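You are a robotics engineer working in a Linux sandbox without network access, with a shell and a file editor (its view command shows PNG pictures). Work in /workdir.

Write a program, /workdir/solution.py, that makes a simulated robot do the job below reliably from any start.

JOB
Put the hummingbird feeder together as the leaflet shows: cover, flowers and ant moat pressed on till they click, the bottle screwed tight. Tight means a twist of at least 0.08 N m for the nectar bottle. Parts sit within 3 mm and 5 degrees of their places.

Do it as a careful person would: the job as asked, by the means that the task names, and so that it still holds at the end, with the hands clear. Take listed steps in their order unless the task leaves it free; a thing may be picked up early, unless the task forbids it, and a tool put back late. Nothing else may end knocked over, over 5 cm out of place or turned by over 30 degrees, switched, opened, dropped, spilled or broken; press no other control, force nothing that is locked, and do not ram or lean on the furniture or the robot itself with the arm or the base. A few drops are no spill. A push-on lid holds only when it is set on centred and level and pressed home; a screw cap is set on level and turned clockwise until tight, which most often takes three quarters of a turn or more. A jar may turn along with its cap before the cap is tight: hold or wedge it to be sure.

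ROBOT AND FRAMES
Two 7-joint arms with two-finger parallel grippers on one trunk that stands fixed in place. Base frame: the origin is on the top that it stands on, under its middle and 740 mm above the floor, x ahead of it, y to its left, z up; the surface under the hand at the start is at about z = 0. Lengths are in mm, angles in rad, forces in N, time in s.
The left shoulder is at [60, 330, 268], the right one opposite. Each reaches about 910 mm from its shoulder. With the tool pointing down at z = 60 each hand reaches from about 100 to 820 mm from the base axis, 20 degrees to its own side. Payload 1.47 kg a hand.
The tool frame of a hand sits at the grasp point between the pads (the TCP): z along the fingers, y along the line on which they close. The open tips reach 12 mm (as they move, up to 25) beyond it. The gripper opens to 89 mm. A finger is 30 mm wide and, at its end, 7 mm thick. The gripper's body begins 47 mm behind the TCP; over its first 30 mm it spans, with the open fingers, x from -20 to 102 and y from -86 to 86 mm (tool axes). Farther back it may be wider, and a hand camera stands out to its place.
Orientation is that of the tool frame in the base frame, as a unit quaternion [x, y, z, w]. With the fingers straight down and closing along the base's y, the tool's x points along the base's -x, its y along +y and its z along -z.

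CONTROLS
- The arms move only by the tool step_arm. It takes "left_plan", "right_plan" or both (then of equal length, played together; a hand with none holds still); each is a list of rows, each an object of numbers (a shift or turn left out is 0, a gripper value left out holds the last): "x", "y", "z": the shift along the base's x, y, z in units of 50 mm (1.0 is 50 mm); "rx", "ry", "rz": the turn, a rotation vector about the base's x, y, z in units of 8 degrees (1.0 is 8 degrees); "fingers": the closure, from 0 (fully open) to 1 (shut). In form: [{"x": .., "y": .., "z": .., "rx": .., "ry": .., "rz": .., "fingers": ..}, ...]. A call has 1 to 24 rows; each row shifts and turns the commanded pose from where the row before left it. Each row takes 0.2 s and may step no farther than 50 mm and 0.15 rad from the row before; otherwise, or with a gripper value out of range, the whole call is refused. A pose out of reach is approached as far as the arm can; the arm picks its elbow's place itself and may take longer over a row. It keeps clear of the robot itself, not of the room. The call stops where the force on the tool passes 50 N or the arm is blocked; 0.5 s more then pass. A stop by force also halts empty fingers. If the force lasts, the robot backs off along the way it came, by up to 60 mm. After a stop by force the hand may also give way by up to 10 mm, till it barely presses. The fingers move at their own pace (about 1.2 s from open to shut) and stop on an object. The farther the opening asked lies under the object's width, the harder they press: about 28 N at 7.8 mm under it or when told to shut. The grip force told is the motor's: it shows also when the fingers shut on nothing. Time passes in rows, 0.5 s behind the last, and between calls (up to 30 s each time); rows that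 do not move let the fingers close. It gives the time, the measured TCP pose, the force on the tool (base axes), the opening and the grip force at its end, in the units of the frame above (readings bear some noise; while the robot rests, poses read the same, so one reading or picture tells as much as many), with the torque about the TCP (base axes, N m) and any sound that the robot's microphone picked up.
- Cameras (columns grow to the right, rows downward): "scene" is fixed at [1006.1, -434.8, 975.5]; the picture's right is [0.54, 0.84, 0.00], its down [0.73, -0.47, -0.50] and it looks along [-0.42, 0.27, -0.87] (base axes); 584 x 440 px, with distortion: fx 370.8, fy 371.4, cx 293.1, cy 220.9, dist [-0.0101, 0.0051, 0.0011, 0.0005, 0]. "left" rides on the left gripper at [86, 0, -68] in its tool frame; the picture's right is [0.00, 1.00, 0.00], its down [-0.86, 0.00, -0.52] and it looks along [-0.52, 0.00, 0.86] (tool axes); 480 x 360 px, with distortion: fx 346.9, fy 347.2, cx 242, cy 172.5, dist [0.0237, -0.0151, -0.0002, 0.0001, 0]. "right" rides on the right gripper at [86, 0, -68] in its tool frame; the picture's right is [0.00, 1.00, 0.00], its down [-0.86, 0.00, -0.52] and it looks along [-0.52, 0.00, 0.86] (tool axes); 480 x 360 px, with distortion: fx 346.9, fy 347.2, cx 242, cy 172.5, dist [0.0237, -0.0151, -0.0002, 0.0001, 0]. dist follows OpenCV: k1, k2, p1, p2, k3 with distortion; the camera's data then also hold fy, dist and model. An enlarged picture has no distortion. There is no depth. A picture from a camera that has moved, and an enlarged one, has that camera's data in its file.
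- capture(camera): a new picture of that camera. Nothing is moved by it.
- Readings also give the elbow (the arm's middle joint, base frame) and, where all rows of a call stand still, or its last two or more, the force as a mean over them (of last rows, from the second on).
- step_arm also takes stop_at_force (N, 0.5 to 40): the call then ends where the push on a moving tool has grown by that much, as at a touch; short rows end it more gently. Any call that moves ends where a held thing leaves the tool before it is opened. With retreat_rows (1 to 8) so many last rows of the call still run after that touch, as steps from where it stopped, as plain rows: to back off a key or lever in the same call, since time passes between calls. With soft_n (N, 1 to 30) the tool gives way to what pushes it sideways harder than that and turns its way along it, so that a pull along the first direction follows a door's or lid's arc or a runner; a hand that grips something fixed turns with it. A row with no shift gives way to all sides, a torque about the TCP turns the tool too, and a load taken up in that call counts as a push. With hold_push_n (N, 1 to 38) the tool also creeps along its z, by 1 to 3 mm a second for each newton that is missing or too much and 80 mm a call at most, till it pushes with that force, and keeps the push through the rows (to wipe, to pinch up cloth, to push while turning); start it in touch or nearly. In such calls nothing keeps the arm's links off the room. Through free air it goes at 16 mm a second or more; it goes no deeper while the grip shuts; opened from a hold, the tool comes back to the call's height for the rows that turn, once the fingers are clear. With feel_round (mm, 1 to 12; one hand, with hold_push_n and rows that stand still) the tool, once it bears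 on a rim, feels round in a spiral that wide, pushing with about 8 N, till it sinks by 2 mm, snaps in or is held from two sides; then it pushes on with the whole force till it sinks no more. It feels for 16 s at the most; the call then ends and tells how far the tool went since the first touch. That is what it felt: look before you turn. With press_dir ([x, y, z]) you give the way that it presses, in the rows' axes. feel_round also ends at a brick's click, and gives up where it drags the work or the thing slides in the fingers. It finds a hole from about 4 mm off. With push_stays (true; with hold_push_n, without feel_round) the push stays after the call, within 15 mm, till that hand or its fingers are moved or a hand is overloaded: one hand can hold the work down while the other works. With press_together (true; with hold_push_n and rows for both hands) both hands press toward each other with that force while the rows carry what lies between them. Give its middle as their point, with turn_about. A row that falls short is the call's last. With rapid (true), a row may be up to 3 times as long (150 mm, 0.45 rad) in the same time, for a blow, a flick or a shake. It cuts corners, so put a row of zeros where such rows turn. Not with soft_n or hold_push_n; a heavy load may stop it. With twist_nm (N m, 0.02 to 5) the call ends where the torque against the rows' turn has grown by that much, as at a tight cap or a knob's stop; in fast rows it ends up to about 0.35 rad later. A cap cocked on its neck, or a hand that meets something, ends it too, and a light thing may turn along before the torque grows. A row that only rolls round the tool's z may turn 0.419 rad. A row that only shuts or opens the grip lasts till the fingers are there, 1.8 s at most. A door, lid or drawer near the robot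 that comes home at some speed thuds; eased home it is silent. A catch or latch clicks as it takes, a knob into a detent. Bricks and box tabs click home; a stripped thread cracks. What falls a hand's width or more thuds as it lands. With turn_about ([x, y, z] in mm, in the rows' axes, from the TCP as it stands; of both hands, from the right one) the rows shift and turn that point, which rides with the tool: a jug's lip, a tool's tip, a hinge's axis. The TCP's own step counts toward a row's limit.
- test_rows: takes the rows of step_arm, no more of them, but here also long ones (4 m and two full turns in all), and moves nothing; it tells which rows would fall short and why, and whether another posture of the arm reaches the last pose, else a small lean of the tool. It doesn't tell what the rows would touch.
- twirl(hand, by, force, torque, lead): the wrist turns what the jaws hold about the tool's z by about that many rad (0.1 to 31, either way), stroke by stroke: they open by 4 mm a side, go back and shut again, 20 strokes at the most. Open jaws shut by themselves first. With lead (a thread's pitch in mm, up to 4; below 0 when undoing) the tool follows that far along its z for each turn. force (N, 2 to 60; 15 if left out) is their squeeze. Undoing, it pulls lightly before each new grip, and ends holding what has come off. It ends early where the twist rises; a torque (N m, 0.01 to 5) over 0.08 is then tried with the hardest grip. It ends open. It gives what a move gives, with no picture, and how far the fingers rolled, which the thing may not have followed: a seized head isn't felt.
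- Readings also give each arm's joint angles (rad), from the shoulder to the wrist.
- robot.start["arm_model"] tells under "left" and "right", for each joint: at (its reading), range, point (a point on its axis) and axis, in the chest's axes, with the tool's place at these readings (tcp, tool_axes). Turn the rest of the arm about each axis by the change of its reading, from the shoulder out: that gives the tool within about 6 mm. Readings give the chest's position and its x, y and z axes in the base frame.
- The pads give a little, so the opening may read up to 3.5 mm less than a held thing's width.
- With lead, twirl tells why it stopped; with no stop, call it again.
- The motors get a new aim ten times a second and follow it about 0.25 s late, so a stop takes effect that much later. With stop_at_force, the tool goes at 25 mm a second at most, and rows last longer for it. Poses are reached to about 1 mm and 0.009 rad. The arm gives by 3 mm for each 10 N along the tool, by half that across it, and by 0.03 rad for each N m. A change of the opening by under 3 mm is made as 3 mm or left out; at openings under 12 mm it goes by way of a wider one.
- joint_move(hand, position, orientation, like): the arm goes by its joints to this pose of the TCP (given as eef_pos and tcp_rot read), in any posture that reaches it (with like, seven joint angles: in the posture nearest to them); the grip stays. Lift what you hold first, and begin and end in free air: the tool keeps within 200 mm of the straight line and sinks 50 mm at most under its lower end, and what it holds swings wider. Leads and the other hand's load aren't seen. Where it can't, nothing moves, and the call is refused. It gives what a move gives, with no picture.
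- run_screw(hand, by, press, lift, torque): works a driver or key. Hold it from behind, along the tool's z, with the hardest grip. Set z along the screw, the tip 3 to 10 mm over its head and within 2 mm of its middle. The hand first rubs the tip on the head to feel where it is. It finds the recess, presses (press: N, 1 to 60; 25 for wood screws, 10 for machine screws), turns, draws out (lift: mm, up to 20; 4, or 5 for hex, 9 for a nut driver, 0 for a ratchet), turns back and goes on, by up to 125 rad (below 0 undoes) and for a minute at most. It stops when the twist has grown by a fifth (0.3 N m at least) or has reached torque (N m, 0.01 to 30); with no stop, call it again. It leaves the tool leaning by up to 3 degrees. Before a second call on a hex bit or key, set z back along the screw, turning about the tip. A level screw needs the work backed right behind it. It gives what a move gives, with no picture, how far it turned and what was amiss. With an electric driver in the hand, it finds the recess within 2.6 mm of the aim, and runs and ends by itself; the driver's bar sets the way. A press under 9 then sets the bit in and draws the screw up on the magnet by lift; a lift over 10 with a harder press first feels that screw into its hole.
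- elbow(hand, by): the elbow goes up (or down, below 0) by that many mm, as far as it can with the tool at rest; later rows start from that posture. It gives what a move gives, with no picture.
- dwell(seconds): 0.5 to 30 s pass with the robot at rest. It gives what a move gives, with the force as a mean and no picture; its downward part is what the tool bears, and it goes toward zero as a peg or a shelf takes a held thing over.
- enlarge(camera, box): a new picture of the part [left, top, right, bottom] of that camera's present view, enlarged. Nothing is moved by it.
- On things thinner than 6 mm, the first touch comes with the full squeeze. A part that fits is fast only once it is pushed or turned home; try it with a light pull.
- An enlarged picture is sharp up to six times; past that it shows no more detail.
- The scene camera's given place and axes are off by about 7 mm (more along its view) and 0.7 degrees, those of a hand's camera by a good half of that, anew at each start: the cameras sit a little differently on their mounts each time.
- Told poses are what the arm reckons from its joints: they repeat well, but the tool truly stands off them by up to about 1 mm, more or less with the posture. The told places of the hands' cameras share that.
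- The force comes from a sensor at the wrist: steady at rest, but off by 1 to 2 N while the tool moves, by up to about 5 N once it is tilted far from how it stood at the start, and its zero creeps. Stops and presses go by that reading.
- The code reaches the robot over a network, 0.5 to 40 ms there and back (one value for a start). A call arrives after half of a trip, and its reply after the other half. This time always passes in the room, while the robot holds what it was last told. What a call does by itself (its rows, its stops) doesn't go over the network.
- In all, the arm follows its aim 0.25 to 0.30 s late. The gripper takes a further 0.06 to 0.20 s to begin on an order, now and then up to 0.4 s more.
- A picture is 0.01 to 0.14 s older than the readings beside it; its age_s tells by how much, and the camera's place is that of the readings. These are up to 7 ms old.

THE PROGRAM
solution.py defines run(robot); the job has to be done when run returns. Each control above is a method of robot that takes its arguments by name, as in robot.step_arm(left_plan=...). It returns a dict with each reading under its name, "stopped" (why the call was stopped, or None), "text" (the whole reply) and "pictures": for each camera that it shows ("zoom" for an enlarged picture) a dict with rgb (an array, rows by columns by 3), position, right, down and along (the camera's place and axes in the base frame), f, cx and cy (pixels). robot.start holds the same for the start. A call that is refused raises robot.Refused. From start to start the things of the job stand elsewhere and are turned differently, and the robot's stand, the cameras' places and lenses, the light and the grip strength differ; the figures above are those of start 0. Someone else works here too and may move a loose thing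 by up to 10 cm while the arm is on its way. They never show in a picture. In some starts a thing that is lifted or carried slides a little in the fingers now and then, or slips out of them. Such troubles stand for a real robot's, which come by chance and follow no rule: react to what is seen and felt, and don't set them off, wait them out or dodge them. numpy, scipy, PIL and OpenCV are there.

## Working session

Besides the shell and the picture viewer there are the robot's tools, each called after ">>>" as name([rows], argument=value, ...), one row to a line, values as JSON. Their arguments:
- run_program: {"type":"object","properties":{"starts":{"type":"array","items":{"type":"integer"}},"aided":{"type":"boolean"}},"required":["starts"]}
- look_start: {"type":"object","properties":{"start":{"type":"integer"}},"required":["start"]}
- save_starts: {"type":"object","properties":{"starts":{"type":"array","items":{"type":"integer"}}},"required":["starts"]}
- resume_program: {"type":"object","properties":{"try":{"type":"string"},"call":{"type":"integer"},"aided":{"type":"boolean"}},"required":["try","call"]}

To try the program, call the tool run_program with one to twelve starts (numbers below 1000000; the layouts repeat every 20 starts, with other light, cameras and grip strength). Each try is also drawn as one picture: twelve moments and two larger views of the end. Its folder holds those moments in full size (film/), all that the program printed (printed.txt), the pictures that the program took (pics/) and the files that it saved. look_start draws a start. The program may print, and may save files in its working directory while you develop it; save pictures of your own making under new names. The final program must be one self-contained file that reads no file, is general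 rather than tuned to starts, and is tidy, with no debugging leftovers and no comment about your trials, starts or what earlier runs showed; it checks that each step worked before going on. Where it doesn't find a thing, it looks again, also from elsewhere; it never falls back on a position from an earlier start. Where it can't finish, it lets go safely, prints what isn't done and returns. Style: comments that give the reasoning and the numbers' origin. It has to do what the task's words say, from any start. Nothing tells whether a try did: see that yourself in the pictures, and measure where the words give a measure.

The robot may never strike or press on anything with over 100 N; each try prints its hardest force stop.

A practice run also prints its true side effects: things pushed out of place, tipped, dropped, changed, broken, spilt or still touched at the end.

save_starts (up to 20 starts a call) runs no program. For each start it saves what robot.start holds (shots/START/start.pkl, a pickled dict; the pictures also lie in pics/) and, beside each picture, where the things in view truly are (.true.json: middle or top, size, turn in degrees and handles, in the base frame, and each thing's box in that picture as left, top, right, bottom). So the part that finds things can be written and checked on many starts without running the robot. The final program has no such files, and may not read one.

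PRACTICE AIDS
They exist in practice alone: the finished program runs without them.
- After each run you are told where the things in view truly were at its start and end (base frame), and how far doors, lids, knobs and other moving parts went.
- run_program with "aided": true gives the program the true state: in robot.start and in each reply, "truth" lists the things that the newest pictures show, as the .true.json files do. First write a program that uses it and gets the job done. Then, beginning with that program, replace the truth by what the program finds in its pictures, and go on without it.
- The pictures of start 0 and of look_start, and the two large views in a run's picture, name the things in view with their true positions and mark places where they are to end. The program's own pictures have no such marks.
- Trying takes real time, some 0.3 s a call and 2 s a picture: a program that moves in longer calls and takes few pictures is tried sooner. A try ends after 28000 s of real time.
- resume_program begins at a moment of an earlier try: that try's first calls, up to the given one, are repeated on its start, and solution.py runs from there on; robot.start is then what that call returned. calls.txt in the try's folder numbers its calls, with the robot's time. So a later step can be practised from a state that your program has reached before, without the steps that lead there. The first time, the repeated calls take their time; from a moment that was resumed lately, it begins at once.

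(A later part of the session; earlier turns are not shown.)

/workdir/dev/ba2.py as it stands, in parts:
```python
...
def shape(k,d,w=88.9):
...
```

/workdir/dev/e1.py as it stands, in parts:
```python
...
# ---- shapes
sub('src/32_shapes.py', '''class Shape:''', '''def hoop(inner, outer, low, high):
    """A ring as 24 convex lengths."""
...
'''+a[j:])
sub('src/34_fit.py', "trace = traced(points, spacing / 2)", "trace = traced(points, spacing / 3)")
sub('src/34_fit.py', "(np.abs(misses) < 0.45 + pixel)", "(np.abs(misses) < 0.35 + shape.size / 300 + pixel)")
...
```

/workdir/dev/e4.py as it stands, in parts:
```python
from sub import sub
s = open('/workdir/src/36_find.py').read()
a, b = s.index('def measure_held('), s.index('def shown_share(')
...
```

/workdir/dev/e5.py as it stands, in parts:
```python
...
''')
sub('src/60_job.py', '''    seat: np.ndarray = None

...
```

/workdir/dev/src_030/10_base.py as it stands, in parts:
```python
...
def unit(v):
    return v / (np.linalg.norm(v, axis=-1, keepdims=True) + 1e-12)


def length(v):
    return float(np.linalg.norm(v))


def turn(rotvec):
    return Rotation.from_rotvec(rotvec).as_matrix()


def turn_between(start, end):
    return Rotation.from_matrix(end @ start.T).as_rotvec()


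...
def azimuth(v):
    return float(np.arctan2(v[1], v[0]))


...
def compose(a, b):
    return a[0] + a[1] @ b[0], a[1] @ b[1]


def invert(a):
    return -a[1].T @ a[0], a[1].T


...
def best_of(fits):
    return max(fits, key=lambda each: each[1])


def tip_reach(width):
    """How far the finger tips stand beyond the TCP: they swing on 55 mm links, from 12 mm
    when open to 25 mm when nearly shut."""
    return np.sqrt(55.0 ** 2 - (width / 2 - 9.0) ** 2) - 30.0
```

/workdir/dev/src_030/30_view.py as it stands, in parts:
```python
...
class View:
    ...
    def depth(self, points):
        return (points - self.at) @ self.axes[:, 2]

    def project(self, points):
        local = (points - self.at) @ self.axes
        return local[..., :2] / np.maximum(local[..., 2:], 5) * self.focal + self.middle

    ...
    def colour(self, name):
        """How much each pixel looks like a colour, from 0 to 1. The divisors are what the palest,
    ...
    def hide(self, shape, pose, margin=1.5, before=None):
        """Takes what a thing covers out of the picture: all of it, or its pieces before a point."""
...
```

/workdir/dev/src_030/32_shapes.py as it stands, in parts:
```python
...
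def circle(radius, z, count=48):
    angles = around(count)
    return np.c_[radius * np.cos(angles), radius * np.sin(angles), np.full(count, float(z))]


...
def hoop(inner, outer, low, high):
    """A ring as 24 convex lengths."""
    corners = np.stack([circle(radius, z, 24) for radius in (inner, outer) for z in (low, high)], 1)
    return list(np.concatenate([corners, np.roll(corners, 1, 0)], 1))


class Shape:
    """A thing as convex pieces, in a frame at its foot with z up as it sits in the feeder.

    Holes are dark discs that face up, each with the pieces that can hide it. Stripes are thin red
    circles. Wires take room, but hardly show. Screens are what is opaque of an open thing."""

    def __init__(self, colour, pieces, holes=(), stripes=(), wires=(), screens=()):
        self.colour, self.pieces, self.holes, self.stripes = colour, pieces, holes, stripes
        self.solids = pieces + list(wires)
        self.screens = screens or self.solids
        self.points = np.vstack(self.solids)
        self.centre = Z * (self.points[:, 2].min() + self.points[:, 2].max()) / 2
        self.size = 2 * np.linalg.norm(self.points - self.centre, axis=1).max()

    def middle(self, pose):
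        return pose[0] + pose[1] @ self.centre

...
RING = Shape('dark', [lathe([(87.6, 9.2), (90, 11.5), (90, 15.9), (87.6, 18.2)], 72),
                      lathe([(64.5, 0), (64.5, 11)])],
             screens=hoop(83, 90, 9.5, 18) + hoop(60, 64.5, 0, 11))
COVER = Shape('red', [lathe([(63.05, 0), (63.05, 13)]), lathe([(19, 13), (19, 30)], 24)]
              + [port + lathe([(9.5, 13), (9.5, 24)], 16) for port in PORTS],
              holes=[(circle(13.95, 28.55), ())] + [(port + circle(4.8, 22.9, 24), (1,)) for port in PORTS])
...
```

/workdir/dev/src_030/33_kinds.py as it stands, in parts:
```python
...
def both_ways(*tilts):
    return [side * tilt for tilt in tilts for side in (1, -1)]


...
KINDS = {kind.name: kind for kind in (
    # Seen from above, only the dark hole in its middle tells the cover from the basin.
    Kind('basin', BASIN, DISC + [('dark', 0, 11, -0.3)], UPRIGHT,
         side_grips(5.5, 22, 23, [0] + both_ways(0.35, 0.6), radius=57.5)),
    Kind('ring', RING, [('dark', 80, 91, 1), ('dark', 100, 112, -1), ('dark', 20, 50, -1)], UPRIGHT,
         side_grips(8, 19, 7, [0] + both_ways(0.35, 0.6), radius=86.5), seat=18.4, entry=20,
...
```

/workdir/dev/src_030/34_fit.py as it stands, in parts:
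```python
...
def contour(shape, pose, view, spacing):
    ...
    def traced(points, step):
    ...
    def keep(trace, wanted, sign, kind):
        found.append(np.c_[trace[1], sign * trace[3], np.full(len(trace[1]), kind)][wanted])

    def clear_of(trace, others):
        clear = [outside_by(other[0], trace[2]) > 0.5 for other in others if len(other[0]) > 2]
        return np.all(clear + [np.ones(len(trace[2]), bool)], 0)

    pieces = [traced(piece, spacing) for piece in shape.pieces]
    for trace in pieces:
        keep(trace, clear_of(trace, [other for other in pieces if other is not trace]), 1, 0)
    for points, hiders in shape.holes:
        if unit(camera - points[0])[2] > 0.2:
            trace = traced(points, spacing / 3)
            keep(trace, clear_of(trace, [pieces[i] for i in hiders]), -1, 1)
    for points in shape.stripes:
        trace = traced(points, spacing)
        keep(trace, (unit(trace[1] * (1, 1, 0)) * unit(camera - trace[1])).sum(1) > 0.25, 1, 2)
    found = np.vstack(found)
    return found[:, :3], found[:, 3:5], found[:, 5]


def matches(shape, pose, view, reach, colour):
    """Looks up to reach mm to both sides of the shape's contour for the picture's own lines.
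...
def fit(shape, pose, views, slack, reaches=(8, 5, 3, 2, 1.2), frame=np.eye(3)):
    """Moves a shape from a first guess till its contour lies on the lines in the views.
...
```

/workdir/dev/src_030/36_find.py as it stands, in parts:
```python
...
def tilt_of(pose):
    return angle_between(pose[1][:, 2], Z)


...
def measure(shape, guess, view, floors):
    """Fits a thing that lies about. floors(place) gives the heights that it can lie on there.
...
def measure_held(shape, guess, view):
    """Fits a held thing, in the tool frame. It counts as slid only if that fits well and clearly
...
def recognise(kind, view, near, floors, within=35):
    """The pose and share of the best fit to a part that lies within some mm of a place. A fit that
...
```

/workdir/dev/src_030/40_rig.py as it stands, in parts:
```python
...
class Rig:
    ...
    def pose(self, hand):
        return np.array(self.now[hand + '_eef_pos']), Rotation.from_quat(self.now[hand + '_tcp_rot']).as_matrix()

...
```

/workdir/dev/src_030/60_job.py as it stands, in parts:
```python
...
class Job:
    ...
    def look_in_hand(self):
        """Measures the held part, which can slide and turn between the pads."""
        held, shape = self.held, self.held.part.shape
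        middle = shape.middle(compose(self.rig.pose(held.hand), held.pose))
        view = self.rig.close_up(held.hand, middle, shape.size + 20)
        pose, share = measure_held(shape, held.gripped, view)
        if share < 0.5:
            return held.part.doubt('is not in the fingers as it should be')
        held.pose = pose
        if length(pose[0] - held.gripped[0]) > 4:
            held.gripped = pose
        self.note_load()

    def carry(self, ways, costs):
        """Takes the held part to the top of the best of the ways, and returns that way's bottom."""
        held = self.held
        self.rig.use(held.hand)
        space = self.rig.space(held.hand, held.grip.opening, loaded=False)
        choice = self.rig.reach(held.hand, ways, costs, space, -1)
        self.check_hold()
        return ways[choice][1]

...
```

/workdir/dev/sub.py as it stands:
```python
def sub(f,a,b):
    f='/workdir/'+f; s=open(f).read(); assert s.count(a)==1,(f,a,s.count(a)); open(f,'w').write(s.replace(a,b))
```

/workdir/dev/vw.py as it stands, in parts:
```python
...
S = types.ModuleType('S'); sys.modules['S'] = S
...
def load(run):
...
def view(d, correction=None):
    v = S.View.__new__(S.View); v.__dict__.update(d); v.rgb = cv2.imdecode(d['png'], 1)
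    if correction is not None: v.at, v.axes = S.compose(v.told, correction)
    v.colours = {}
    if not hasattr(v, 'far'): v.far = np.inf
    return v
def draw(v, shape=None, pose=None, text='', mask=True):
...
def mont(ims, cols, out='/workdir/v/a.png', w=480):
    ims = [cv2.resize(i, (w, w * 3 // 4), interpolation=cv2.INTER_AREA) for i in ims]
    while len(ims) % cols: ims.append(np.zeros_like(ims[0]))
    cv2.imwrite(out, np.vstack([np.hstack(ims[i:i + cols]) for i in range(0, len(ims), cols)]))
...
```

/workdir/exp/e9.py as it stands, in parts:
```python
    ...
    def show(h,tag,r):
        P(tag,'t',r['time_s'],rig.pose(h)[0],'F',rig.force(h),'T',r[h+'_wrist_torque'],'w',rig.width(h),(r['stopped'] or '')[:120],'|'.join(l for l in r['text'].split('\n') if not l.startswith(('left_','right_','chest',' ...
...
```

```bash
cd /workdir && cat > dev/e6.py <<'E'
from sub import sub
sub('src/32_shapes.py', '''circles. Wires take room, but hardly show. Screens are what is opaque of an open thing."""

    def __init__(self, colour, pieces, holes=(), stripes=(), wires=(), screens=()):
        self.colour, self.pieces, self.holes, self.stripes = colour, pieces, holes, stripes
''', '''circles. Wires take room, but hardly show. Of an open thing, screens are what is opaque, and the
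    window is the two rims of the opening that one sees through."""

    def __init__(self, colour, pieces, holes=(), stripes=(), wires=(), screens=(), window=()):
        self.colour, self.pieces, self.holes, self.stripes = colour, pieces, holes, stripes
        self.window = window
''')
sub('src/32_shapes.py', '''             screens=hoop(83, 90, 9.5, 18) + hoop(60, 64.5, 0, 11))''',
'''             screens=hoop(83, 90, 9.5, 18) + hoop(60, 64.5, 0, 11),
             window=(circle(60.5, 0, 72), circle(60.5, 11, 72)))''')
sub('src/34_fit.py', '''    for points in shape.stripes:
        trace = traced(points, spacing)
''', '''    rims = [traced(rim, spacing) for rim in shape.window]
    for trace, other_rim in zip(rims, rims[::-1]):
        keep(trace, ~clear_of(trace, [other_rim]), -1, 0)
    for points in shape.stripes:
        trace = traced(points, spacing)
''')
E
PYTHONPATH=dev python3 dev/e6.py; cd dev; cat > r2.py <<'E'
from vw import *
O=pickle.load(open('fits.pkl','rb'))
pickle.dump([o for o in O if 'ring' in o['what']],open('fits_ring.pkl','wb'))
pickle.dump([o for o in O if o['what']=='identify_cover' and o['truth']['centre'][2]>30],open('fits_cov.pkl','wb'))
E
python3 r2.py; cat > r3.py <<'E'
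from vw import *
O=[o for o in pickle.load(open('fits_ring.pkl','rb')) if o['what'] in('identify_ring','confirm_ring') and o['truth']['centre'][2]<15 and o['run']>'027']
# signed miss of the window's points, by rim
rows=[]
for o in O:
    v=view(o['view']); pose=o['pose']
    local,planes,clear=S.matches(S.RING,pose,v,2.5,v.colour('dark'))
    P=pose[0]+local@pose[1].T; r=np.hypot(*local[:,:2].T); rad=S.unit(local*(1,1,0))@pose[1].T
    miss=-(planes*(P-v.at)).sum(1)/(planes*rad).sum(1); el=np.arcsin(S.unit(v.at-P)[:,2]); near=(rad*S.unit((v.at-P)*(1,1,0))).sum(1)
    k=(r<62)&(clear>.5); rows.append(np.c_[miss,local[:,2],near/np.tan(el)][k])
R=np.vstack(rows)
for z in (0,11):
    k=abs(R[:,1]-z)<1
    for lo,hi in ((0,.2),(.2,.5),(.5,.8),(.8,2)):
        kk=k&(abs(R[:,2])>lo)&(abs(R[:,2])<hi); print(z,lo,hi,kk.sum(),np.percentile(R[kk,0],(25,50,75)) if kk.any() else '')
E
python3 r3.py
```

```text
0 0 0.2 509 [0.11 0.4  0.63]
0 0.2 0.5 791 [0.22 0.39 0.51]
0 0.5 0.8 316 [0.14 0.46 0.68]
0 0.8 2 407 [0.29 0.62 0.79]
11 0 0.2 430 [0.13 0.37 0.53]
11 0.2 0.5 685 [0.24 0.46 0.62]
11 0.5 0.8 20 [0.03 0.58 0.76]
11 0.8 2 31 [0.48 0.61 0.7 ]
```

```bash
cd /workdir && sed -i 's/circle(60.5, 0, 72), circle(60.5, 11, 72)/circle(60.9, 0, 72), circle(60.9, 11, 72)/' src/32_shapes.py && cd dev && cat > r4.py <<'E'
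from vw import *
O=[o for o in pickle.load(open('fits_ring.pkl','rb')) if o['what']=='hand_ring']
ims=[]; E=[]; first={}
for o in O:
    v=view(o['view']); c=np.array(o['truth']['centre']); v.far=v.depth(c)
    g=o['guess'] if o['guess'] is not None else S.compose(S.invert(v.tool),o['pose'])
    if o['run']=='030_start42': g=first.setdefault(o['run'],g)
    p,share=S.measure_held(S.RING,g,v); W=S.compose(v.tool,p)
    e=(S.RING.middle(W)-c); e0=S.RING.middle(o['pose'])-c; dt=np.degrees(S.tilt_of(W))-o['truth']['tilt']
    E.append(np.r_[e,dt,share,e0])
    if S.length(e)>3 or share<.8 or o['run']=='030_start42':
        print(o['run'],o['id'],e,'dtilt %.1f share %.2f'%(dt,share),'old',e0,o['text']); ims.append(draw(v,S.RING,W,'%s %d %.2f'%(o['run'][-2:],o['id'],share)))
E=np.array(E); print('median abs',np.median(abs(E),0), 'share pct',np.percentile(E[:,4],(5,25,50)))
mont(ims[:12],4,w=380)
E
python3 r4.py
```

```text
026_start12 29 [ 4.26 -0.83 -4.58] dtilt 2.2 share 0.99 old [2.1  0.03 0.1 ] 75s hand 1.00
027_start23 27 [-2.39  0.71 -3.41] dtilt -1.1 share 0.89 old [-2.33  0.69 -3.37] 86s hand 0.96
030_start41 27 [ 1.71  4.   -6.28] dtilt 3.4 share 0.97 old [-0.33  0.39  0.46] 66s hand 0.98
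030_start42 29 [-6.04 -2.56 27.05] dtilt -17.9 share 0.42 old [-10.87  -0.2   31.44] 75s hand 0.95
030_start42 30 [-5.26 -3.19 24.95] dtilt -15.0 share 0.46 old [-10.56  -1.36  29.46] 78s hand 0.97
030_start42 35 [-1.3   0.1   1.96] dtilt -0.2 share 0.90 old [-8.81 -0.52  8.21] 104s hand 0.94
030_start42 36 [-0.75  0.03  0.25] dtilt -0.1 share 0.90 old [-7.49 -0.42  5.29] 110s hand 0.96
030_start42 38 [ 0.03  0.17 -0.19] dtilt -0.2 share 0.89 old [-7.07 -0.25  3.95] 116s hand 0.91
030_start42 40 [-0.25 -0.58 -0.16] dtilt -0.1 share 0.92 old [-7.66 -1.09  3.4 ] 122s hand 0.92
030_start42 42 [-0.56 -0.01 -0.41] dtilt -0.8 share 0.87 old [-1.52  0.22 -2.2 ] 130s hand 0.97
030_start42 44 [-0.53 -0.69 -3.43] dtilt 2.6 share 0.88 old [-1.63 -0.15 -1.67] 137s hand 0.99
median abs [0.43 0.57 0.61 0.31 0.98 0.46 0.56 0.98] share pct [0.89 0.96 0.98]
```

```bash
cd /workdir/dev && cat > r5.py <<'E'
from vw import *
O=[o for o in pickle.load(open('fits_ring.pkl','rb')) if o['what']=='hand_ring' and (o['run'],o['id']) in (('030_start41',27),('026_start12',29))]
ims=[]
for o in O:
    v=view(o['view']); c=np.array(o['truth']['centre']); v.far=v.depth(c); print(o['truth'], v.width)
    pose,share=S.fit(S.RING,o['pose'],[v],(1.5, 0.5, 1.5, 0.005, 0.02, 0.02), (3, 2, 1.2),v.tool[1]); ims.append(draw(v,S.RING,pose,'firm %.2f'%share))
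    p,share=S.measure_held(S.RING,o['guess'],v); ims.append(draw(v,S.RING,S.compose(v.tool,p),'%.2f'%share))
    print(np.degrees(S.turn_between(o['guess'][1],p[1])), S.RING.middle(p)-S.RING.middle(o['guess']))
mont(ims,2,w=720)
E
python3 r5.py; grep calib ../runs/030_start41/log.txt ../runs/026_start12/log.txt
```

```text
{'name': 'perch ring', 'centre': [326.0, -226.0, 73.0], 'size': [183.0, 183.0, 19.0], 'yaw': 155.0, 'tilt': 0, 'foot_top_z': [63.0, 83.0]} 8.9
[-1.52 -1.79 -0.85] [-2.96 -0.99  3.57]
{'name': 'perch ring', 'centre': [452.0, -145.0, 72.0], 'size': [183.0, 183.0, 19.0], 'yaw': 9.0, 'tilt': 0, 'foot_top_z': [62.0, 82.0]} 7.2
[ 0.15 -3.62 -0.21] [-6.31 -0.93  5.6 ]
../runs/030_start41/log.txt:  9.8 calib left [1.6 5.4 0.8] 1.00
../runs/030_start41/log.txt: 27.9 calib right [-0.3 -4.7  1.8] 1.00
../runs/026_start12/log.txt:  5.0 calib left [ 2.3  2.2 -2.9] 1.00
../runs/026_start12/log.txt: 21.8 calib right [-1.1  3.7  4. ] 0.99
```

View /workdir/v/a.png

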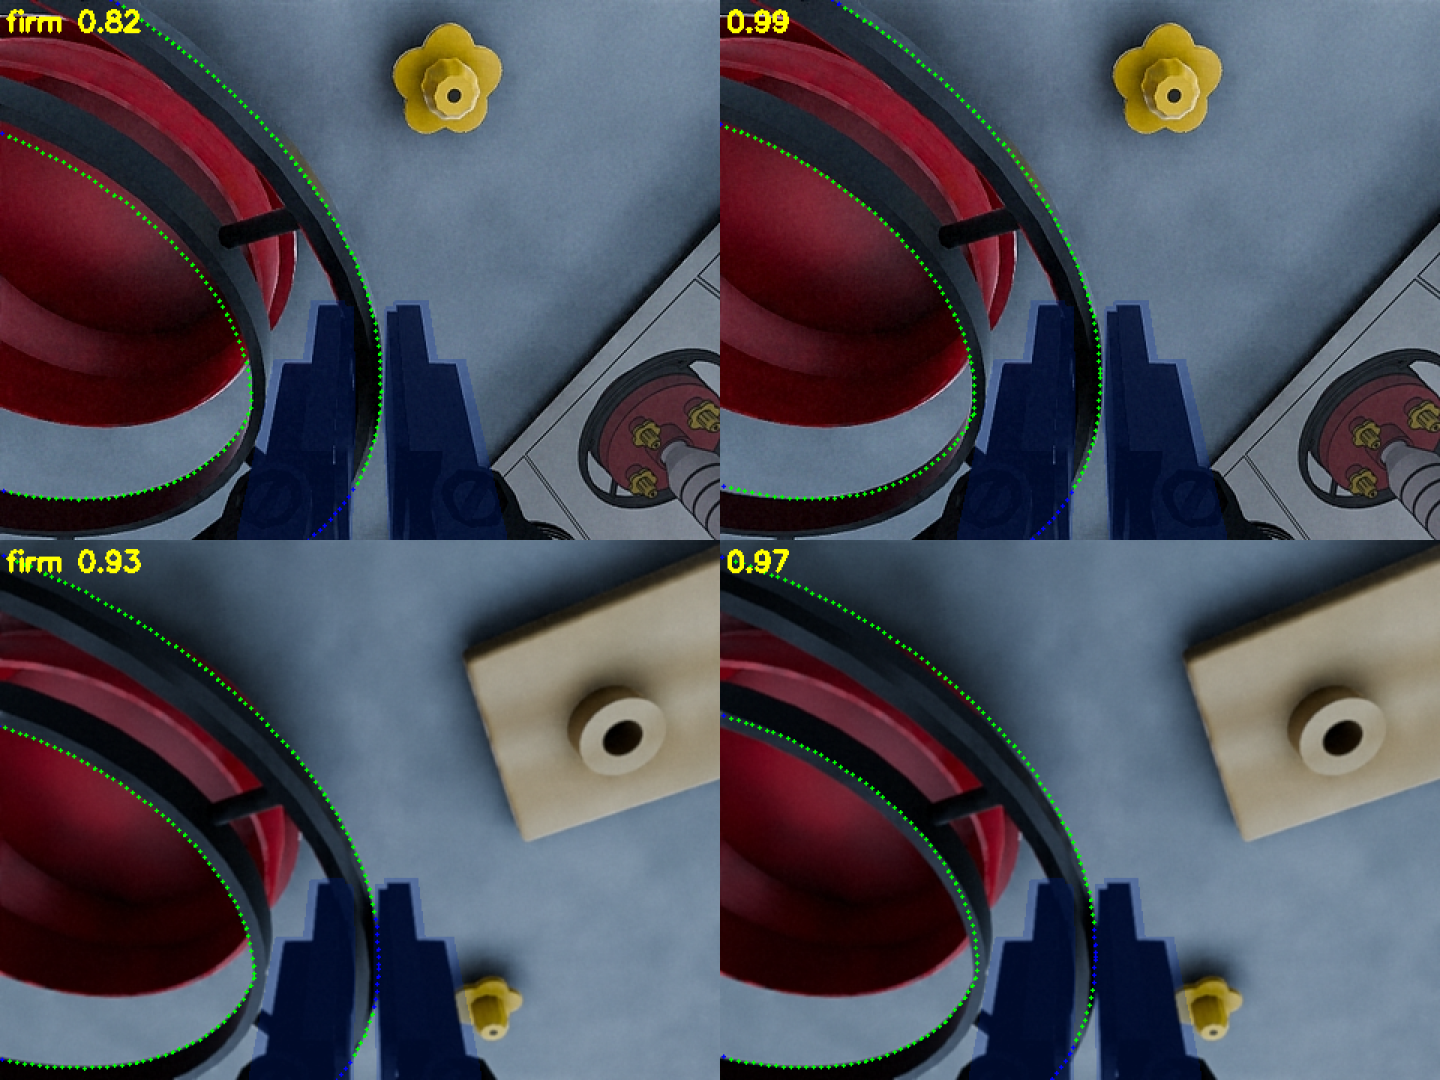

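```bash
cd /workdir/dev && cat > r6.py <<'E'
from vw import *
from S import *
O=[o for o in pickle.load(open('fits_ring.pkl','rb')) if o['what']=='hand_ring']
first={}
for o in O:
    v=view(o['view']); c=np.array(o['truth']['centre']); v.far=v.depth(c)
    g=o['guess'] if o['guess'] is not None else S.compose(S.invert(v.tool),o['pose'])
    if o['run']=='030_start42': g=first.setdefault(o['run'],g)
    def fitted(start, slack, reaches):
        pose, share = fit(RING, compose(v.tool, start), [v], slack, reaches, v.tool[1])
        return compose(invert(v.tool), pose), share
    firm = fitted(g, (1.5, 0.5, 1.5, 0.005, 0.02, 0.02), (3, 2, 1.2))
    if firm[1]>.93: continue
    pads = (tip_reach(v.width) - 10) * Z
    slides = [(5 * way, np.eye(3)) for way in (0 * X, X, -X, Z, -Z)]
    slides += [(pads - turn(by * ax) @ pads, turn(by * ax)) for by in both_ways(0.15, 0.35) for ax in (Y,X)]
    R=[fitted(compose(s,g),(4, 1, 4, 0.03, 0.15, 0.05),(8,5,3,2,1.2)) for s in slides]; k=int(np.argmax([r[1] for r in R])); slid=R[k]
    err=lambda p:RING.middle(compose(v.tool,p))-c
    print(o['run'],o['id'],'firm %.2f'%firm[1],err(firm[0]),'slid %d %.2f'%(k,slid[1]),err(slid[0]),'moved %.1f'%length(RING.middle(slid[0])-RING.middle(g)),'w',v.width)
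E
python3 r6.py
```

```text
026_start0 27 firm 0.70 [-0.2  -1.03  1.95] slid 0 1.00 [ 0.39 -0.91 -0.99] moved 2.1 w 8.8
026_start0 28 firm 0.71 [ 0.11 -1.63  2.77] slid 3 0.96 [ 0.53 -1.23 -0.3 ] moved 2.1 w 8.8
026_start12 29 firm 0.86 [ 1.06  0.86 -0.33] slid 3 0.99 [ 4.26 -0.83 -4.58] moved 4.7 w 8.9
026_start16 28 firm 0.60 [-0.98 -2.45 -0.72] slid 0 1.00 [-0.93  0.34 -1.19] moved 3.2 w 7.6
026_start16 29 firm 0.75 [ 0.86 -2.2  -1.03] slid 4 0.90 [-0.07 -0.41 -0.62] moved 2.6 w 7.6
026_start4 27 firm 0.90 [ 0.33  2.22 -1.9 ] slid 0 1.00 [ 1.25 -0.05 -0.62] moved 3.0 w 6.8
026_start4 28 firm 0.84 [ 0.85  1.45 -0.94] slid 4 0.98 [ 1.59 -0.97  0.16] moved 3.4 w 6.8
027_start23 27 firm 0.89 [-2.39  0.71 -3.41] slid 4 0.90 [-1.74  0.8  -1.4 ] moved 1.8 w 6.1
027_start23 28 firm 0.81 [-1.72  0.1  -2.9 ] slid 1 0.96 [-0.85  1.25 -0.31] moved 2.7 w 6.1
027_start36 28 firm 0.61 [ 0.43 -2.83  0.46] slid 0 1.00 [ 0.35  0.51 -0.5 ] moved 4.0 w 6.8
027_start36 29 firm 0.69 [ 2.21 -1.72  0.39] slid 2 0.97 [0.44 0.65 0.14] moved 3.5 w 6.8
027_start36 31 firm 0.63 [ 1.14 -0.74 -3.41] slid 2 0.92 [-0.08  0.94 -0.16] moved 5.0 w 7.3
030_start41 27 firm 0.71 [-1.46 -1.14 -0.44] slid 3 0.97 [ 1.71  4.   -6.28] moved 8.5 w 7.2
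030_start42 29 firm 0.42 [-6.04 -2.56 27.05] slid 12 0.96 [ 0.7   0.63 -0.08] moved 28.5 w 8.8
030_start42 30 firm 0.46 [-5.26 -3.19 24.95] slid 12 0.85 [ 1.06  1.6  -0.33] moved 26.8 w 8.8
030_start42 35 firm 0.90 [-1.3   0.1   1.96] slid 0 0.92 [-0.63  0.05 -0.24] moved 3.8 w 6.3
030_start42 36 firm 0.90 [-0.75  0.03  0.25] slid 2 0.90 [-0.37 -0.05 -0.06] moved 2.4 w 6.3
030_start42 38 firm 0.79 [-1.89  0.4  -1.08] slid 4 0.89 [ 0.03  0.17 -0.19] moved 2.6 w 6.3
030_start42 40 firm 0.66 [-2.26 -0.15 -2.02] slid 4 0.92 [-0.25 -0.58 -0.16] moved 2.9 w 6.3
030_start42 42 firm 0.67 [-2.01  0.37 -4.09] slid 4 0.87 [-0.56 -0.01 -0.41] moved 4.5 w 6.7
030_start42 44 firm 0.73 [-2.02 -0.16 -3.55] slid 0 0.88 [-0.53 -0.69 -3.43] moved 2.2 w 6.7
030_start44 31 firm 0.79 [-0.54 -0.32  0.06] slid 7 0.95 [-0.36 -0.91  0.64] moved 3.4 w 6.7
030_start56 31 firm 0.81 [ 2.13 -1.83 -0.62] slid 2 0.95 [ 0.9   0.07 -0.43] moved 2.4 w 7.1
```

```bash
cd /workdir && cat > dev/e7.py <<'E'
from sub import sub
sub('src/36_find.py', '''    slides = [(5 * way, np.eye(3)) for way in (0 * X, X, -X, Z, -Z)]
    slides += [(pads - turn(by * Y) @ pads, turn(by * Y)) for by in both_ways(0.15, 0.35)]
    slack = 4, 1, 4, 0.03, 0.15, 0.05
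    slid = best_of(fitted(compose(slide, guess), slack, (8, 5, 3, 2, 1.2)) for slide in slides)
    return''', '''    # It can turn about the line on which the jaws close. Held by a thin wall, it can also droop.
    turns = [turn(by * axis) for by in both_ways(0.15, 0.35) for axis in [Y] + [X] * (view.width < 12)]
    slides = [(5 * way, np.eye(3)) for way in (0 * X, X, -X, Z, -Z)]
    slides += [(pads - rotation @ pads, rotation) for rotation in turns]
    slack = 4, 1, 4, 0.03, 0.15, 0.05
    slid = max((fitted(compose(slide, guess), slack, (8, 5, 3, 2, 1.2)) for slide in slides),
               key=lambda found: found[1] - min(length(shape.middle(found[0]) - shape.middle(guess)), 10) / 100)
    return''')
E
PYTHONPATH=dev python3 dev/e7.py; cd dev; cat > r7.py <<'E'
from vw import *
import multiprocessing
O=[o for o in pickle.load(open('fits.pkl','rb')) if o['what'].startswith('hand_') and o['guess'] is not None]
def one(k):
    o=O[k]; sh=S.KINDS[o['what'][5:]].shape
    v=view(o['view']); c=np.array(o['truth']['centre']); v.far=v.depth(c)
    p,share=S.measure_held(sh,o['guess'],v); W=S.compose(v.tool,p)
    return o['run'],o['id'],o['what'],sh.middle(W)-c,sh.middle(o['pose'])-c,share,o['text'],np.degrees(S.tilt_of(W))-o['truth']['tilt']
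R=multiprocessing.Pool(2).map(one,range(len(O)))
for r in R:
    if S.length(r[3])>3.5 or abs(S.length(r[3])-S.length(r[4]))>1.5 or r[5]<.6 or abs(r[7])>5: print(*r[:5],'%.2f'%r[5],r[6],'dtilt %.0f'%r[7])
for n in sorted({r[2] for r in R}):
    g=[r for r in R if r[2]==n]; print(n,len(g),np.mean([S.length(r[3]) for r in g]).round(2),np.mean([S.length(r[4]) for r in g]).round(2))
E
OMP_NUM_THREADS=1 python3 r7.py
```

```text
026_start1 59 hand_bottle [-0.28  1.89 -0.46] [-0.28  1.89 -0.46] 0.44 233s hand 0.44 dtilt 0
026_start12 29 hand_ring [ 4.26 -0.83 -4.58] [2.1  0.03 0.1 ] 0.99 75s hand 1.00 dtilt 2
026_start15 51 hand_flower [-0.05 -2.89 -1.26] [-0.05 -2.91 -1.27] 0.57 181s hand 0.56 dtilt -2
026_start16 29 hand_ring [-0.07 -0.41 -0.62] [ 1.53 -1.83  0.73] 0.90 72s hand 0.82 dtilt 0
026_start16 35 hand_cover [-0.1  -0.02  4.45] [-0.08 -0.03  4.47] 0.95 103s hand 0.95 dtilt -2
026_start9 48 hand_flower [-0.26  1.02 -0.84] [-0.25  1.03 -0.84] 0.53 177s hand 0.54 dtilt -1
027_start23 27 hand_ring [-2.39  0.71 -3.41] [-2.33  0.69 -3.37] 0.89 86s hand 0.96 dtilt -1
027_start23 28 hand_ring [-0.85  1.25 -0.31] [-1.75  0.11 -2.92] 0.96 91s hand 0.95 dtilt -0
027_start36 29 hand_ring [0.44 0.65 0.14] [ 3.09 -2.34  2.67] 0.97 80s hand 0.99 dtilt -0
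027_start39 33 hand_cover [ 1.79  1.08 37.67] [ 1.79  1.08 37.66] 1.00 98s hand 1.00 dtilt -5
027_start39 58 hand_flower [-0.75  0.17  0.05] [-0.75  0.17  0.05] 0.59 244s hand 0.59 dtilt 0
030_start28 64 hand_flower [-2.75 -0.32  0.63] [-2.75 -0.32  0.63] 0.35 175s hand 0.35 dtilt 1
030_start28 118 hand_bottle [-1.23  0.84 -0.27] [-1.23  0.84 -0.27] 0.49 412s hand 0.49 dtilt 1
030_start42 29 hand_ring [ 0.7   0.63 -0.08] [-10.87  -0.2   31.44] 0.96 75s hand 0.95 dtilt 1
030_start42 30 hand_ring [-10.36  -1.45  29.37] [-10.56  -1.36  29.46] 0.54 78s hand 0.97 dtilt -16
030_start42 35 hand_ring [-0.72  0.02 -0.17] [-8.81 -0.52  8.21] 0.92 104s hand 0.94 dtilt -0
030_start42 36 hand_ring [-7.2  -0.33  3.91] [-7.49 -0.42  5.29] 0.85 110s hand 0.96 dtilt 1
030_start42 38 hand_ring [-0.06  0.14 -0.16] [-7.07 -0.25  3.95] 0.90 116s hand 0.91 dtilt -0
030_start42 40 hand_ring [-0.25 -0.61 -0.2 ] [-7.66 -1.09  3.4 ] 0.92 122s hand 0.92 dtilt -0
030_start42 42 hand_ring [-8.41 -0.72 -0.31] [-1.52  0.22 -2.2 ] 0.52 130s hand 0.97 dtilt -4
030_start44 31 hand_ring [-0.36 -0.91  0.64] [-1.16  1.01 -2.83] 0.95 72s hand 0.95 dtilt -0
030_start48 56 hand_flower [-0.33 -1.17 -9.18] [-0.33 -1.17 -9.18] 0.84 188s hand 0.84 dtilt 1
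030_start48 71 hand_bottle [-1.58 -1.27  1.03] [-1.58 -1.27  1.03] 0.48 272s hand 0.48 dtilt -1
hand_basin 24 1.7 1.66
hand_bottle 101 1.15 1.15
hand_cover 79 1.73 1.74
hand_flower 294 1.05 1.05
hand_moat 82 1.13 1.13
hand_ring 79 1.8 2.74
```

```bash
cd /workdir/dev && cat > r8.py <<'E'
from vw import *
import multiprocessing
O=[o for o in pickle.load(open('fits_ring.pkl','rb')) if not o['what'].startswith('hand_')]+pickle.load(open('fits_cov.pkl','rb'))
def one(k):
    o=O[k]; sh=S.RING; v=view(o['view']); v.robot_mask=np.unpackbits(o['mask'])[:v.rgb.shape[0]*v.rgb.shape[1]].reshape(v.rgb.shape[:2])
    T=[t for t in o['view']['truth'] if 'ring' in t['name']]
    if not T: return None
    c=np.array(T[0]['centre']); near=c+np.r_[np.random.default_rng(k).uniform(-8,8,2),0]
    if 'cover' in o['what']: v.hide(S.COVER,(near*(1,1,0)+30*S.Z,np.eye(3)))
    floors=lambda p:[18.4,0.] if c[2]>20 else [0.]
    if o['what'].startswith('identify'): pose,share=S.recognise(S.KINDS['ring'],v,near,floors)
    elif o['what'].startswith('confirm'): pose,share=S.measure(sh,o['pose'],v,floors)
    else: pose,share=S.fit(sh,(o['pose'][0]+(3,-2,0),o['pose'][1]),[v],(6, 6, 0.3, 0.003, 0.003, 0.15),(12, 8, 5, 3, 2, 1.2))
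    return o['run'],o['id'],o['what']+('_up' if c[2]>20 else ''),sh.middle(pose)-c,(sh.middle(o['pose'])-c)*('ring' in o['what']),share,o['text'],S.tilt_of(pose),draw(v,sh,pose,'%s %d %.2f'%(o['run'][-2:],o['id'],share))
R=[r for r in multiprocessing.Pool(2).map(one,range(len(O))) if r]; ims=[]
for r in R:
    if S.length(r[3])>3 or r[5]<.68 or r[7]>.02: print(*r[:5],'%.2f'%r[5],r[6],'tilt %.3f'%r[7]); ims.append(r[8])
for n in sorted({r[2] for r in R}):
    g=[r for r in R if r[2]==n]; print(n,len(g),np.mean([S.length(r[3]) for r in g]).round(2),np.mean([S.length(r[4]) for r in g]).round(2),np.percentile([r[5] for r in g],(0,25,50)))
if ims: mont(ims[:12],4,w=380)
E
OMP_NUM_THREADS=1 python3 r8.py
```

```text
026_start0 26 confirm_ring [ 0.65 -3.84  1.88] [ 0.59 -3.39  1.41] 0.87 67s confirm 0.90 tilt 0.046
026_start0 35 track_ring_up [ 4.83 -5.96 -0.44] [ 1.09 -0.42 -0.5 ] 0.59 104s track 0.00 tilt 0.001
026_start16 36 track_ring_up [ 1.91 -3.45 -0.53] [ 1.8  -3.6  -0.53] 0.86 103s track 0.81 tilt 0.000
026_start16 38 track_ring_up [ 3.92 -3.95 -0.5 ] [ 2.76 -2.99 -0.51] 0.89 110s track 0.91 tilt 0.000
026_start2 37 track_ring_up [ 3.02 -2.9  -0.81] [ 0.01  0.73 -0.77] 0.67 107s track 1.00 tilt 0.001
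026_start3 25 identify_ring [-4.45 -3.52 -0.93] [-1.09 -1.25 -0.9 ] 0.73 63s identify 0.86 tilt 0.000
026_start3 26 confirm_ring [ 3.78 -0.69 -0.87] [ 0.37 -0.41 -0.78] 0.73 68s confirm 0.77 tilt 0.001
026_start9 38 track_ring_up [ 1.82 -4.84 -0.89] [ 0.2  -0.45 -0.84] 0.69 111s track 1.00 tilt 0.000
027_start20 33 follow_ring_up [ 1.83 -0.42 -0.39] [ 0.81 -0.32 -0.5 ] 0.59 84s follow 0.00 tilt 0.001
027_start23 25 identify_ring [-4.07 -2.5  -0.9 ] [-0.92  0.32 -0.92] 0.66 68s identify 0.82 tilt 0.000
027_start23 26 confirm_ring [1.13 0.86 1.61] [1.18 0.92 1.15] 0.88 73s confirm 0.81 tilt 0.039
027_start26 26 confirm_ring [22.77 69.   -0.85] [24.24 68.49 -0.86] 0.11 71s confirm 0.15 tilt 0.001
027_start27 23 confirm_ring [-18.6  -53.01  -0.85] [-16.96 -55.01  -0.82] 0.21 51s confirm 0.16 tilt 0.001
027_start27 37 follow_ring_up [ 2.53 -3.18 -0.67] [-0.64  0.09 -0.62] 0.70 96s follow 1.00 tilt 0.001
030_start41 37 follow_ring_up [ 5.57 -3.55 -0.47] [ 0.45  0.8  -0.55] 0.83 111s follow 0.68 tilt 0.000
030_start43 37 follow_ring_up [ 0.9  -2.94 -0.6 ] [ 0.66 -2.55 -0.62] 0.93 122s follow 0.72 tilt 0.002
030_start49 43 follow_ring_up [ 1.9  -4.08 -0.88] [ 0.17  0.27 -0.82] 0.71 119s follow 1.00 tilt 0.000
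030_start56 38 follow_ring_up [ 1.08 -0.43 -0.61] [-0.34 -1.98 -0.56] 0.42 109s follow 0.54 tilt 0.000
030_start32 105 identify_cover_up [-96.26  35.08  -0.5 ] [-0.  0.  0.] -0.20 480s identify 0.00 tilt 0.000
030_start32 106 identify_cover_up [-79.21  37.42  -0.5 ] [-0. -0.  0.] -0.16 495s identify 0.14 tilt 0.000
030_start42 86 identify_cover_up [-11.83  -7.16 -18.85] [0. 0. 0.] 0.64 385s identify 0.93 tilt 0.000
confirm_ring 32 5.42 5.44 [0.11 0.93 0.95]
follow_ring_up 23 1.94 1.38 [0.42 0.86 0.96]
identify_cover_up 37 6.98 0.0 [-0.2   0.74  0.79]
identify_ring 41 1.66 3.17 [0.66 0.91 0.95]
identify_ring_up 42 1.33 1.37 [0.71 0.82 0.84]
track_ring_up 13 2.99 1.93 [0.59 0.85 0.93]
```

```bash
cd /workdir && cat > dev/e8.py <<'E'
from sub import sub
sub('src/32_shapes.py', '''             screens=hoop(83, 90, 9.5, 18) + hoop(60, 64.5, 0, 11),
             window=(circle(60.9, 0, 72), circle(60.9, 11, 72)))
''', '''             screens=hoop(83, 90, 9.5, 18) + hoop(60, 64.5, 0, 11))
# The hand's camera sees too little of a held ring's outline to tell its tilt from that alone.
HELD_RING = Shape('dark', RING.pieces, window=(circle(60.9, 0, 72), circle(60.9, 11, 72)))
''')
sub('src/60_job.py', '''        held, shape = self.held, self.held.part.shape
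        middle''', '''        held = self.held
        shape = HELD_RING if held.part is self.table.ring else held.part.shape
        middle''')
E
PYTHONPATH=dev python3 dev/e8.py; cd dev; sed -i 's/S.RING,/S.HELD_RING,/' r4.py; cat > r9.py <<'E'
from vw import *
import multiprocessing
O=pickle.load(open('fits_cov.pkl','rb'))
def one(k):
    o=O[k]; sh=S.RING; v=view(o['view']); m=np.unpackbits(o['mask'])[:v.rgb.shape[0]*v.rgb.shape[1]].reshape(v.rgb.shape[:2]); v.robot_mask=m.copy()
    c=np.array(o['truth']['centre'])
    if S.length(v.project(c)-v.size/2)>130: return None
    near=c+np.r_[np.random.default_rng(k).uniform(-9,9,2),0]
    v.hide(S.COVER,(near*(1,1,0)+30*S.Z,np.eye(3)))
    pose,share=S.recognise(S.KINDS['ring'],v,near-17*S.Z,lambda p:[18.4]); v.robot_mask=m.copy()
    p2,s2=S.recognise(S.KINDS['cover'],v,pose[0]*(1,1,0)+45*S.Z,lambda p:[30.],2)
    yaw=(np.degrees(S.azimuth(p2[1][:,0]))-o['truth']['yaw'])%90-45
    return o['run'],o['id'],sh.middle(pose)-c,round(share,2),S.COVER.middle(p2)-c,round(s2,2),round(yaw),S.COVER.middle(o['pose'])-c,o['text']
for r in multiprocessing.Pool(2).map(one,range(len(O))):
    if r: print(*r)
E
OMP_NUM_THREADS=1 python3 r9.py
```

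```text
026_start12 52 [ -1.15  -0.26 -17.63] 0.95 [-0.52 -0.53 -0.09] 0.92 0 [-0.52 -0.53 -0.09] 198s identify 0.92
026_start12 62 [ -1.33   1.64 -18.03] 1.0 [-0.75  0.64  0.14] 0.98 0 [-0.75  0.64  0.14] 293s identify 0.98
026_start12 73 [ -0.49  -0.1  -17.77] 1.0 [-0.18 -0.05 -0.11] 0.99 0 [-0.18 -0.05 -0.11] 400s identify 0.99
026_start12 77 [  1.23   1.01 -18.1 ] 1.0 [2.09 0.51 0.09] 0.94 0 [2.13 0.5  0.12] 460s identify 0.90
026_start12 78 [  1.97  -2.07 -17.8 ] 0.88 [ 1.23 -0.71 -0.07] 0.99 0 [ 1.24 -0.71 -0.07] 478s identify 0.99
026_start12 80 [  1.73  -1.2  -17.86] 1.0 [0.43 1.24 0.21] 0.9 -1 [0.43 1.25 0.21] 493s identify 0.90
026_start12 85 [  2.46  -1.73 -17.99] 1.0 [1.94 0.09 0.16] 0.97 0 [1.95 0.09 0.16] 573s identify 0.97
026_start12 90 [  2.08  -2.02 -17.7 ] 1.0 [ 1.04 -0.56  0.36] 1.0 0 [ 1.04 -0.56  0.36] 645s identify 1.00
026_start12 94 [  1.77  -1.28 -17.94] 1.0 [0.47 1.15 0.2 ] 0.9 0 [0.47 1.15 0.21] 695s identify 0.90
026_start12 98 [  2.21  -1.7  -18.1 ] 0.99 [1.77 0.1  0.15] 0.98 0 [1.77 0.1  0.15] 752s identify 0.98
026_start12 103 [  1.8   -1.99 -17.68] 1.0 [ 0.79 -0.54  0.37] 1.0 0 [ 0.79 -0.54  0.37] 824s identify 1.00
026_start12 107 [  1.78  -1.27 -17.88] 1.0 [0.51 1.03 0.27] 0.9 0 [0.51 1.04 0.27] 873s identify 0.90
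026_start15 70 [ -0.75  -0.07 -18.09] 1.0 [-0.5  -1.25  0.23] 0.98 -13 [-0.5  -1.25  0.23] 291s identify 0.98
026_start9 65 [ -1.01   1.05 -17.92] 1.0 [ 0.91  0.26 -0.01] 0.86 18 [ 0.91  0.25 -0.  ] 276s identify 0.87
027_start28 51 [ -1.75  -0.72 -17.77] 0.99 [ 0.09 -0.18  0.04] 0.89 -1 [ 0.09 -0.18  0.05] 188s identify 0.90
027_start28 59 [ -0.45  -0.54 -17.77] 1.0 [ 0.06 -0.57 -0.06] 0.99 -1 [ 0.06 -0.57 -0.06] 226s identify 0.99
027_start30 63 [ -0.11   0.52 -17.77] 1.0 [ 0.69 -0.36  0.22] 0.99 -12 [ 0.69 -0.36  0.22] 239s identify 0.99
027_start32 74 [ -1.19   0.74 -17.5 ] 1.0 [-0.41  0.34  0.27] 0.97 0 [-0.4   0.34  0.27] 357s identify 0.97
027_start32 75 [ -0.34  -1.49 -17.87] 1.0 [-1.2   0.71  0.13] 0.99 1 [-1.2   0.71  0.13] 372s identify 0.99
027_start32 79 [  0.68  -0.91 -17.63] 1.0 [-1.1   0.42  0.17] 0.95 2 [-1.1   0.42  0.17] 428s identify 0.95
027_start33 70 [ -0.08   1.62 -18.09] 1.0 [ 0.37  1.46 -0.02] 0.99 14 [ 0.37  1.44 -0.02] 278s identify 0.99
027_start38 64 [  0.26  -1.16 -17.94] 1.0 [-0.02  0.78 -0.06] 0.81 10 [-0.01  0.78 -0.07] 277s identify 0.80
027_start39 81 [  0.77   1.51 -17.38] 1.0 [0.81 0.59 0.26] 0.93 -13 [0.82 0.6  0.26] 367s identify 0.92
030_start32 72 [ -0.17   0.71 -17.34] 1.0 [-0.18  0.62  0.42] 0.97 -14 [-0.18  0.62  0.42] 308s identify 0.98
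030_start32 82 [ -0.03   1.44 -17.99] 0.96 [-0.4   2.32 -0.11] 0.58 23 [ 0.77 16.96  0.01] 422s identify 0.46
030_start32 84 [  0.24   0.54 -17.94] 0.99 [ 0.53  0.98 -0.14] 0.65 22 [ 8.75  6.37 -0.01] 428s identify 0.41
030_start32 86 [  0.32   1.05 -17.89] 0.98 [-0.03  1.88 -0.07] 0.58 37 [ 1.36 16.43 -0.01] 432s identify 0.48
030_start32 107 [  0.29   0.37 -17.95] 1.0 [ 0.55  0.83 -0.17] 0.66 22 [10.27  6.91  4.58] 521s identify 0.41
030_start32 108 [  0.23   0.37 -17.9 ] 1.0 [ 0.46  0.84 -0.15] 0.63 22 [ 8.64  6.22 -0.  ] 522s identify 0.44
030_start41 50 [  0.98   1.1  -17.91] 1.0 [0.77 1.36 0.12] 0.99 0 [0.77 1.36 0.12] 184s identify 0.99
030_start42 82 [ -0.15  -0.94 -18.02] 1.0 [ 1.44 -0.4   0.18] 0.96 13 [ 1.44 -0.4   0.18] 358s identify 0.96
030_start42 86 [ -0.54  -0.61 -17.85] 0.99 [ 1.3   0.45 -0.  ] 0.94 26 [1.32 0.45 0.01] 385s identify 0.93
030_start44 70 [ -0.55  -0.78 -17.64] 1.0 [-1.  -0.   0.3] 0.92 -12 [-1.   -0.01  0.29] 278s identify 0.92
030_start49 73 [ -1.15  -0.   -17.76] 0.99 [ 0.5   1.25 -0.17] 0.87 13 [ 0.51  1.26 -0.17] 293s identify 0.87
030_start52 72 [ -1.29   0.35 -17.21] 1.0 [-1.23  0.79  0.39] 0.99 -6 [-1.23  0.79  0.39] 304s identify 0.99
```

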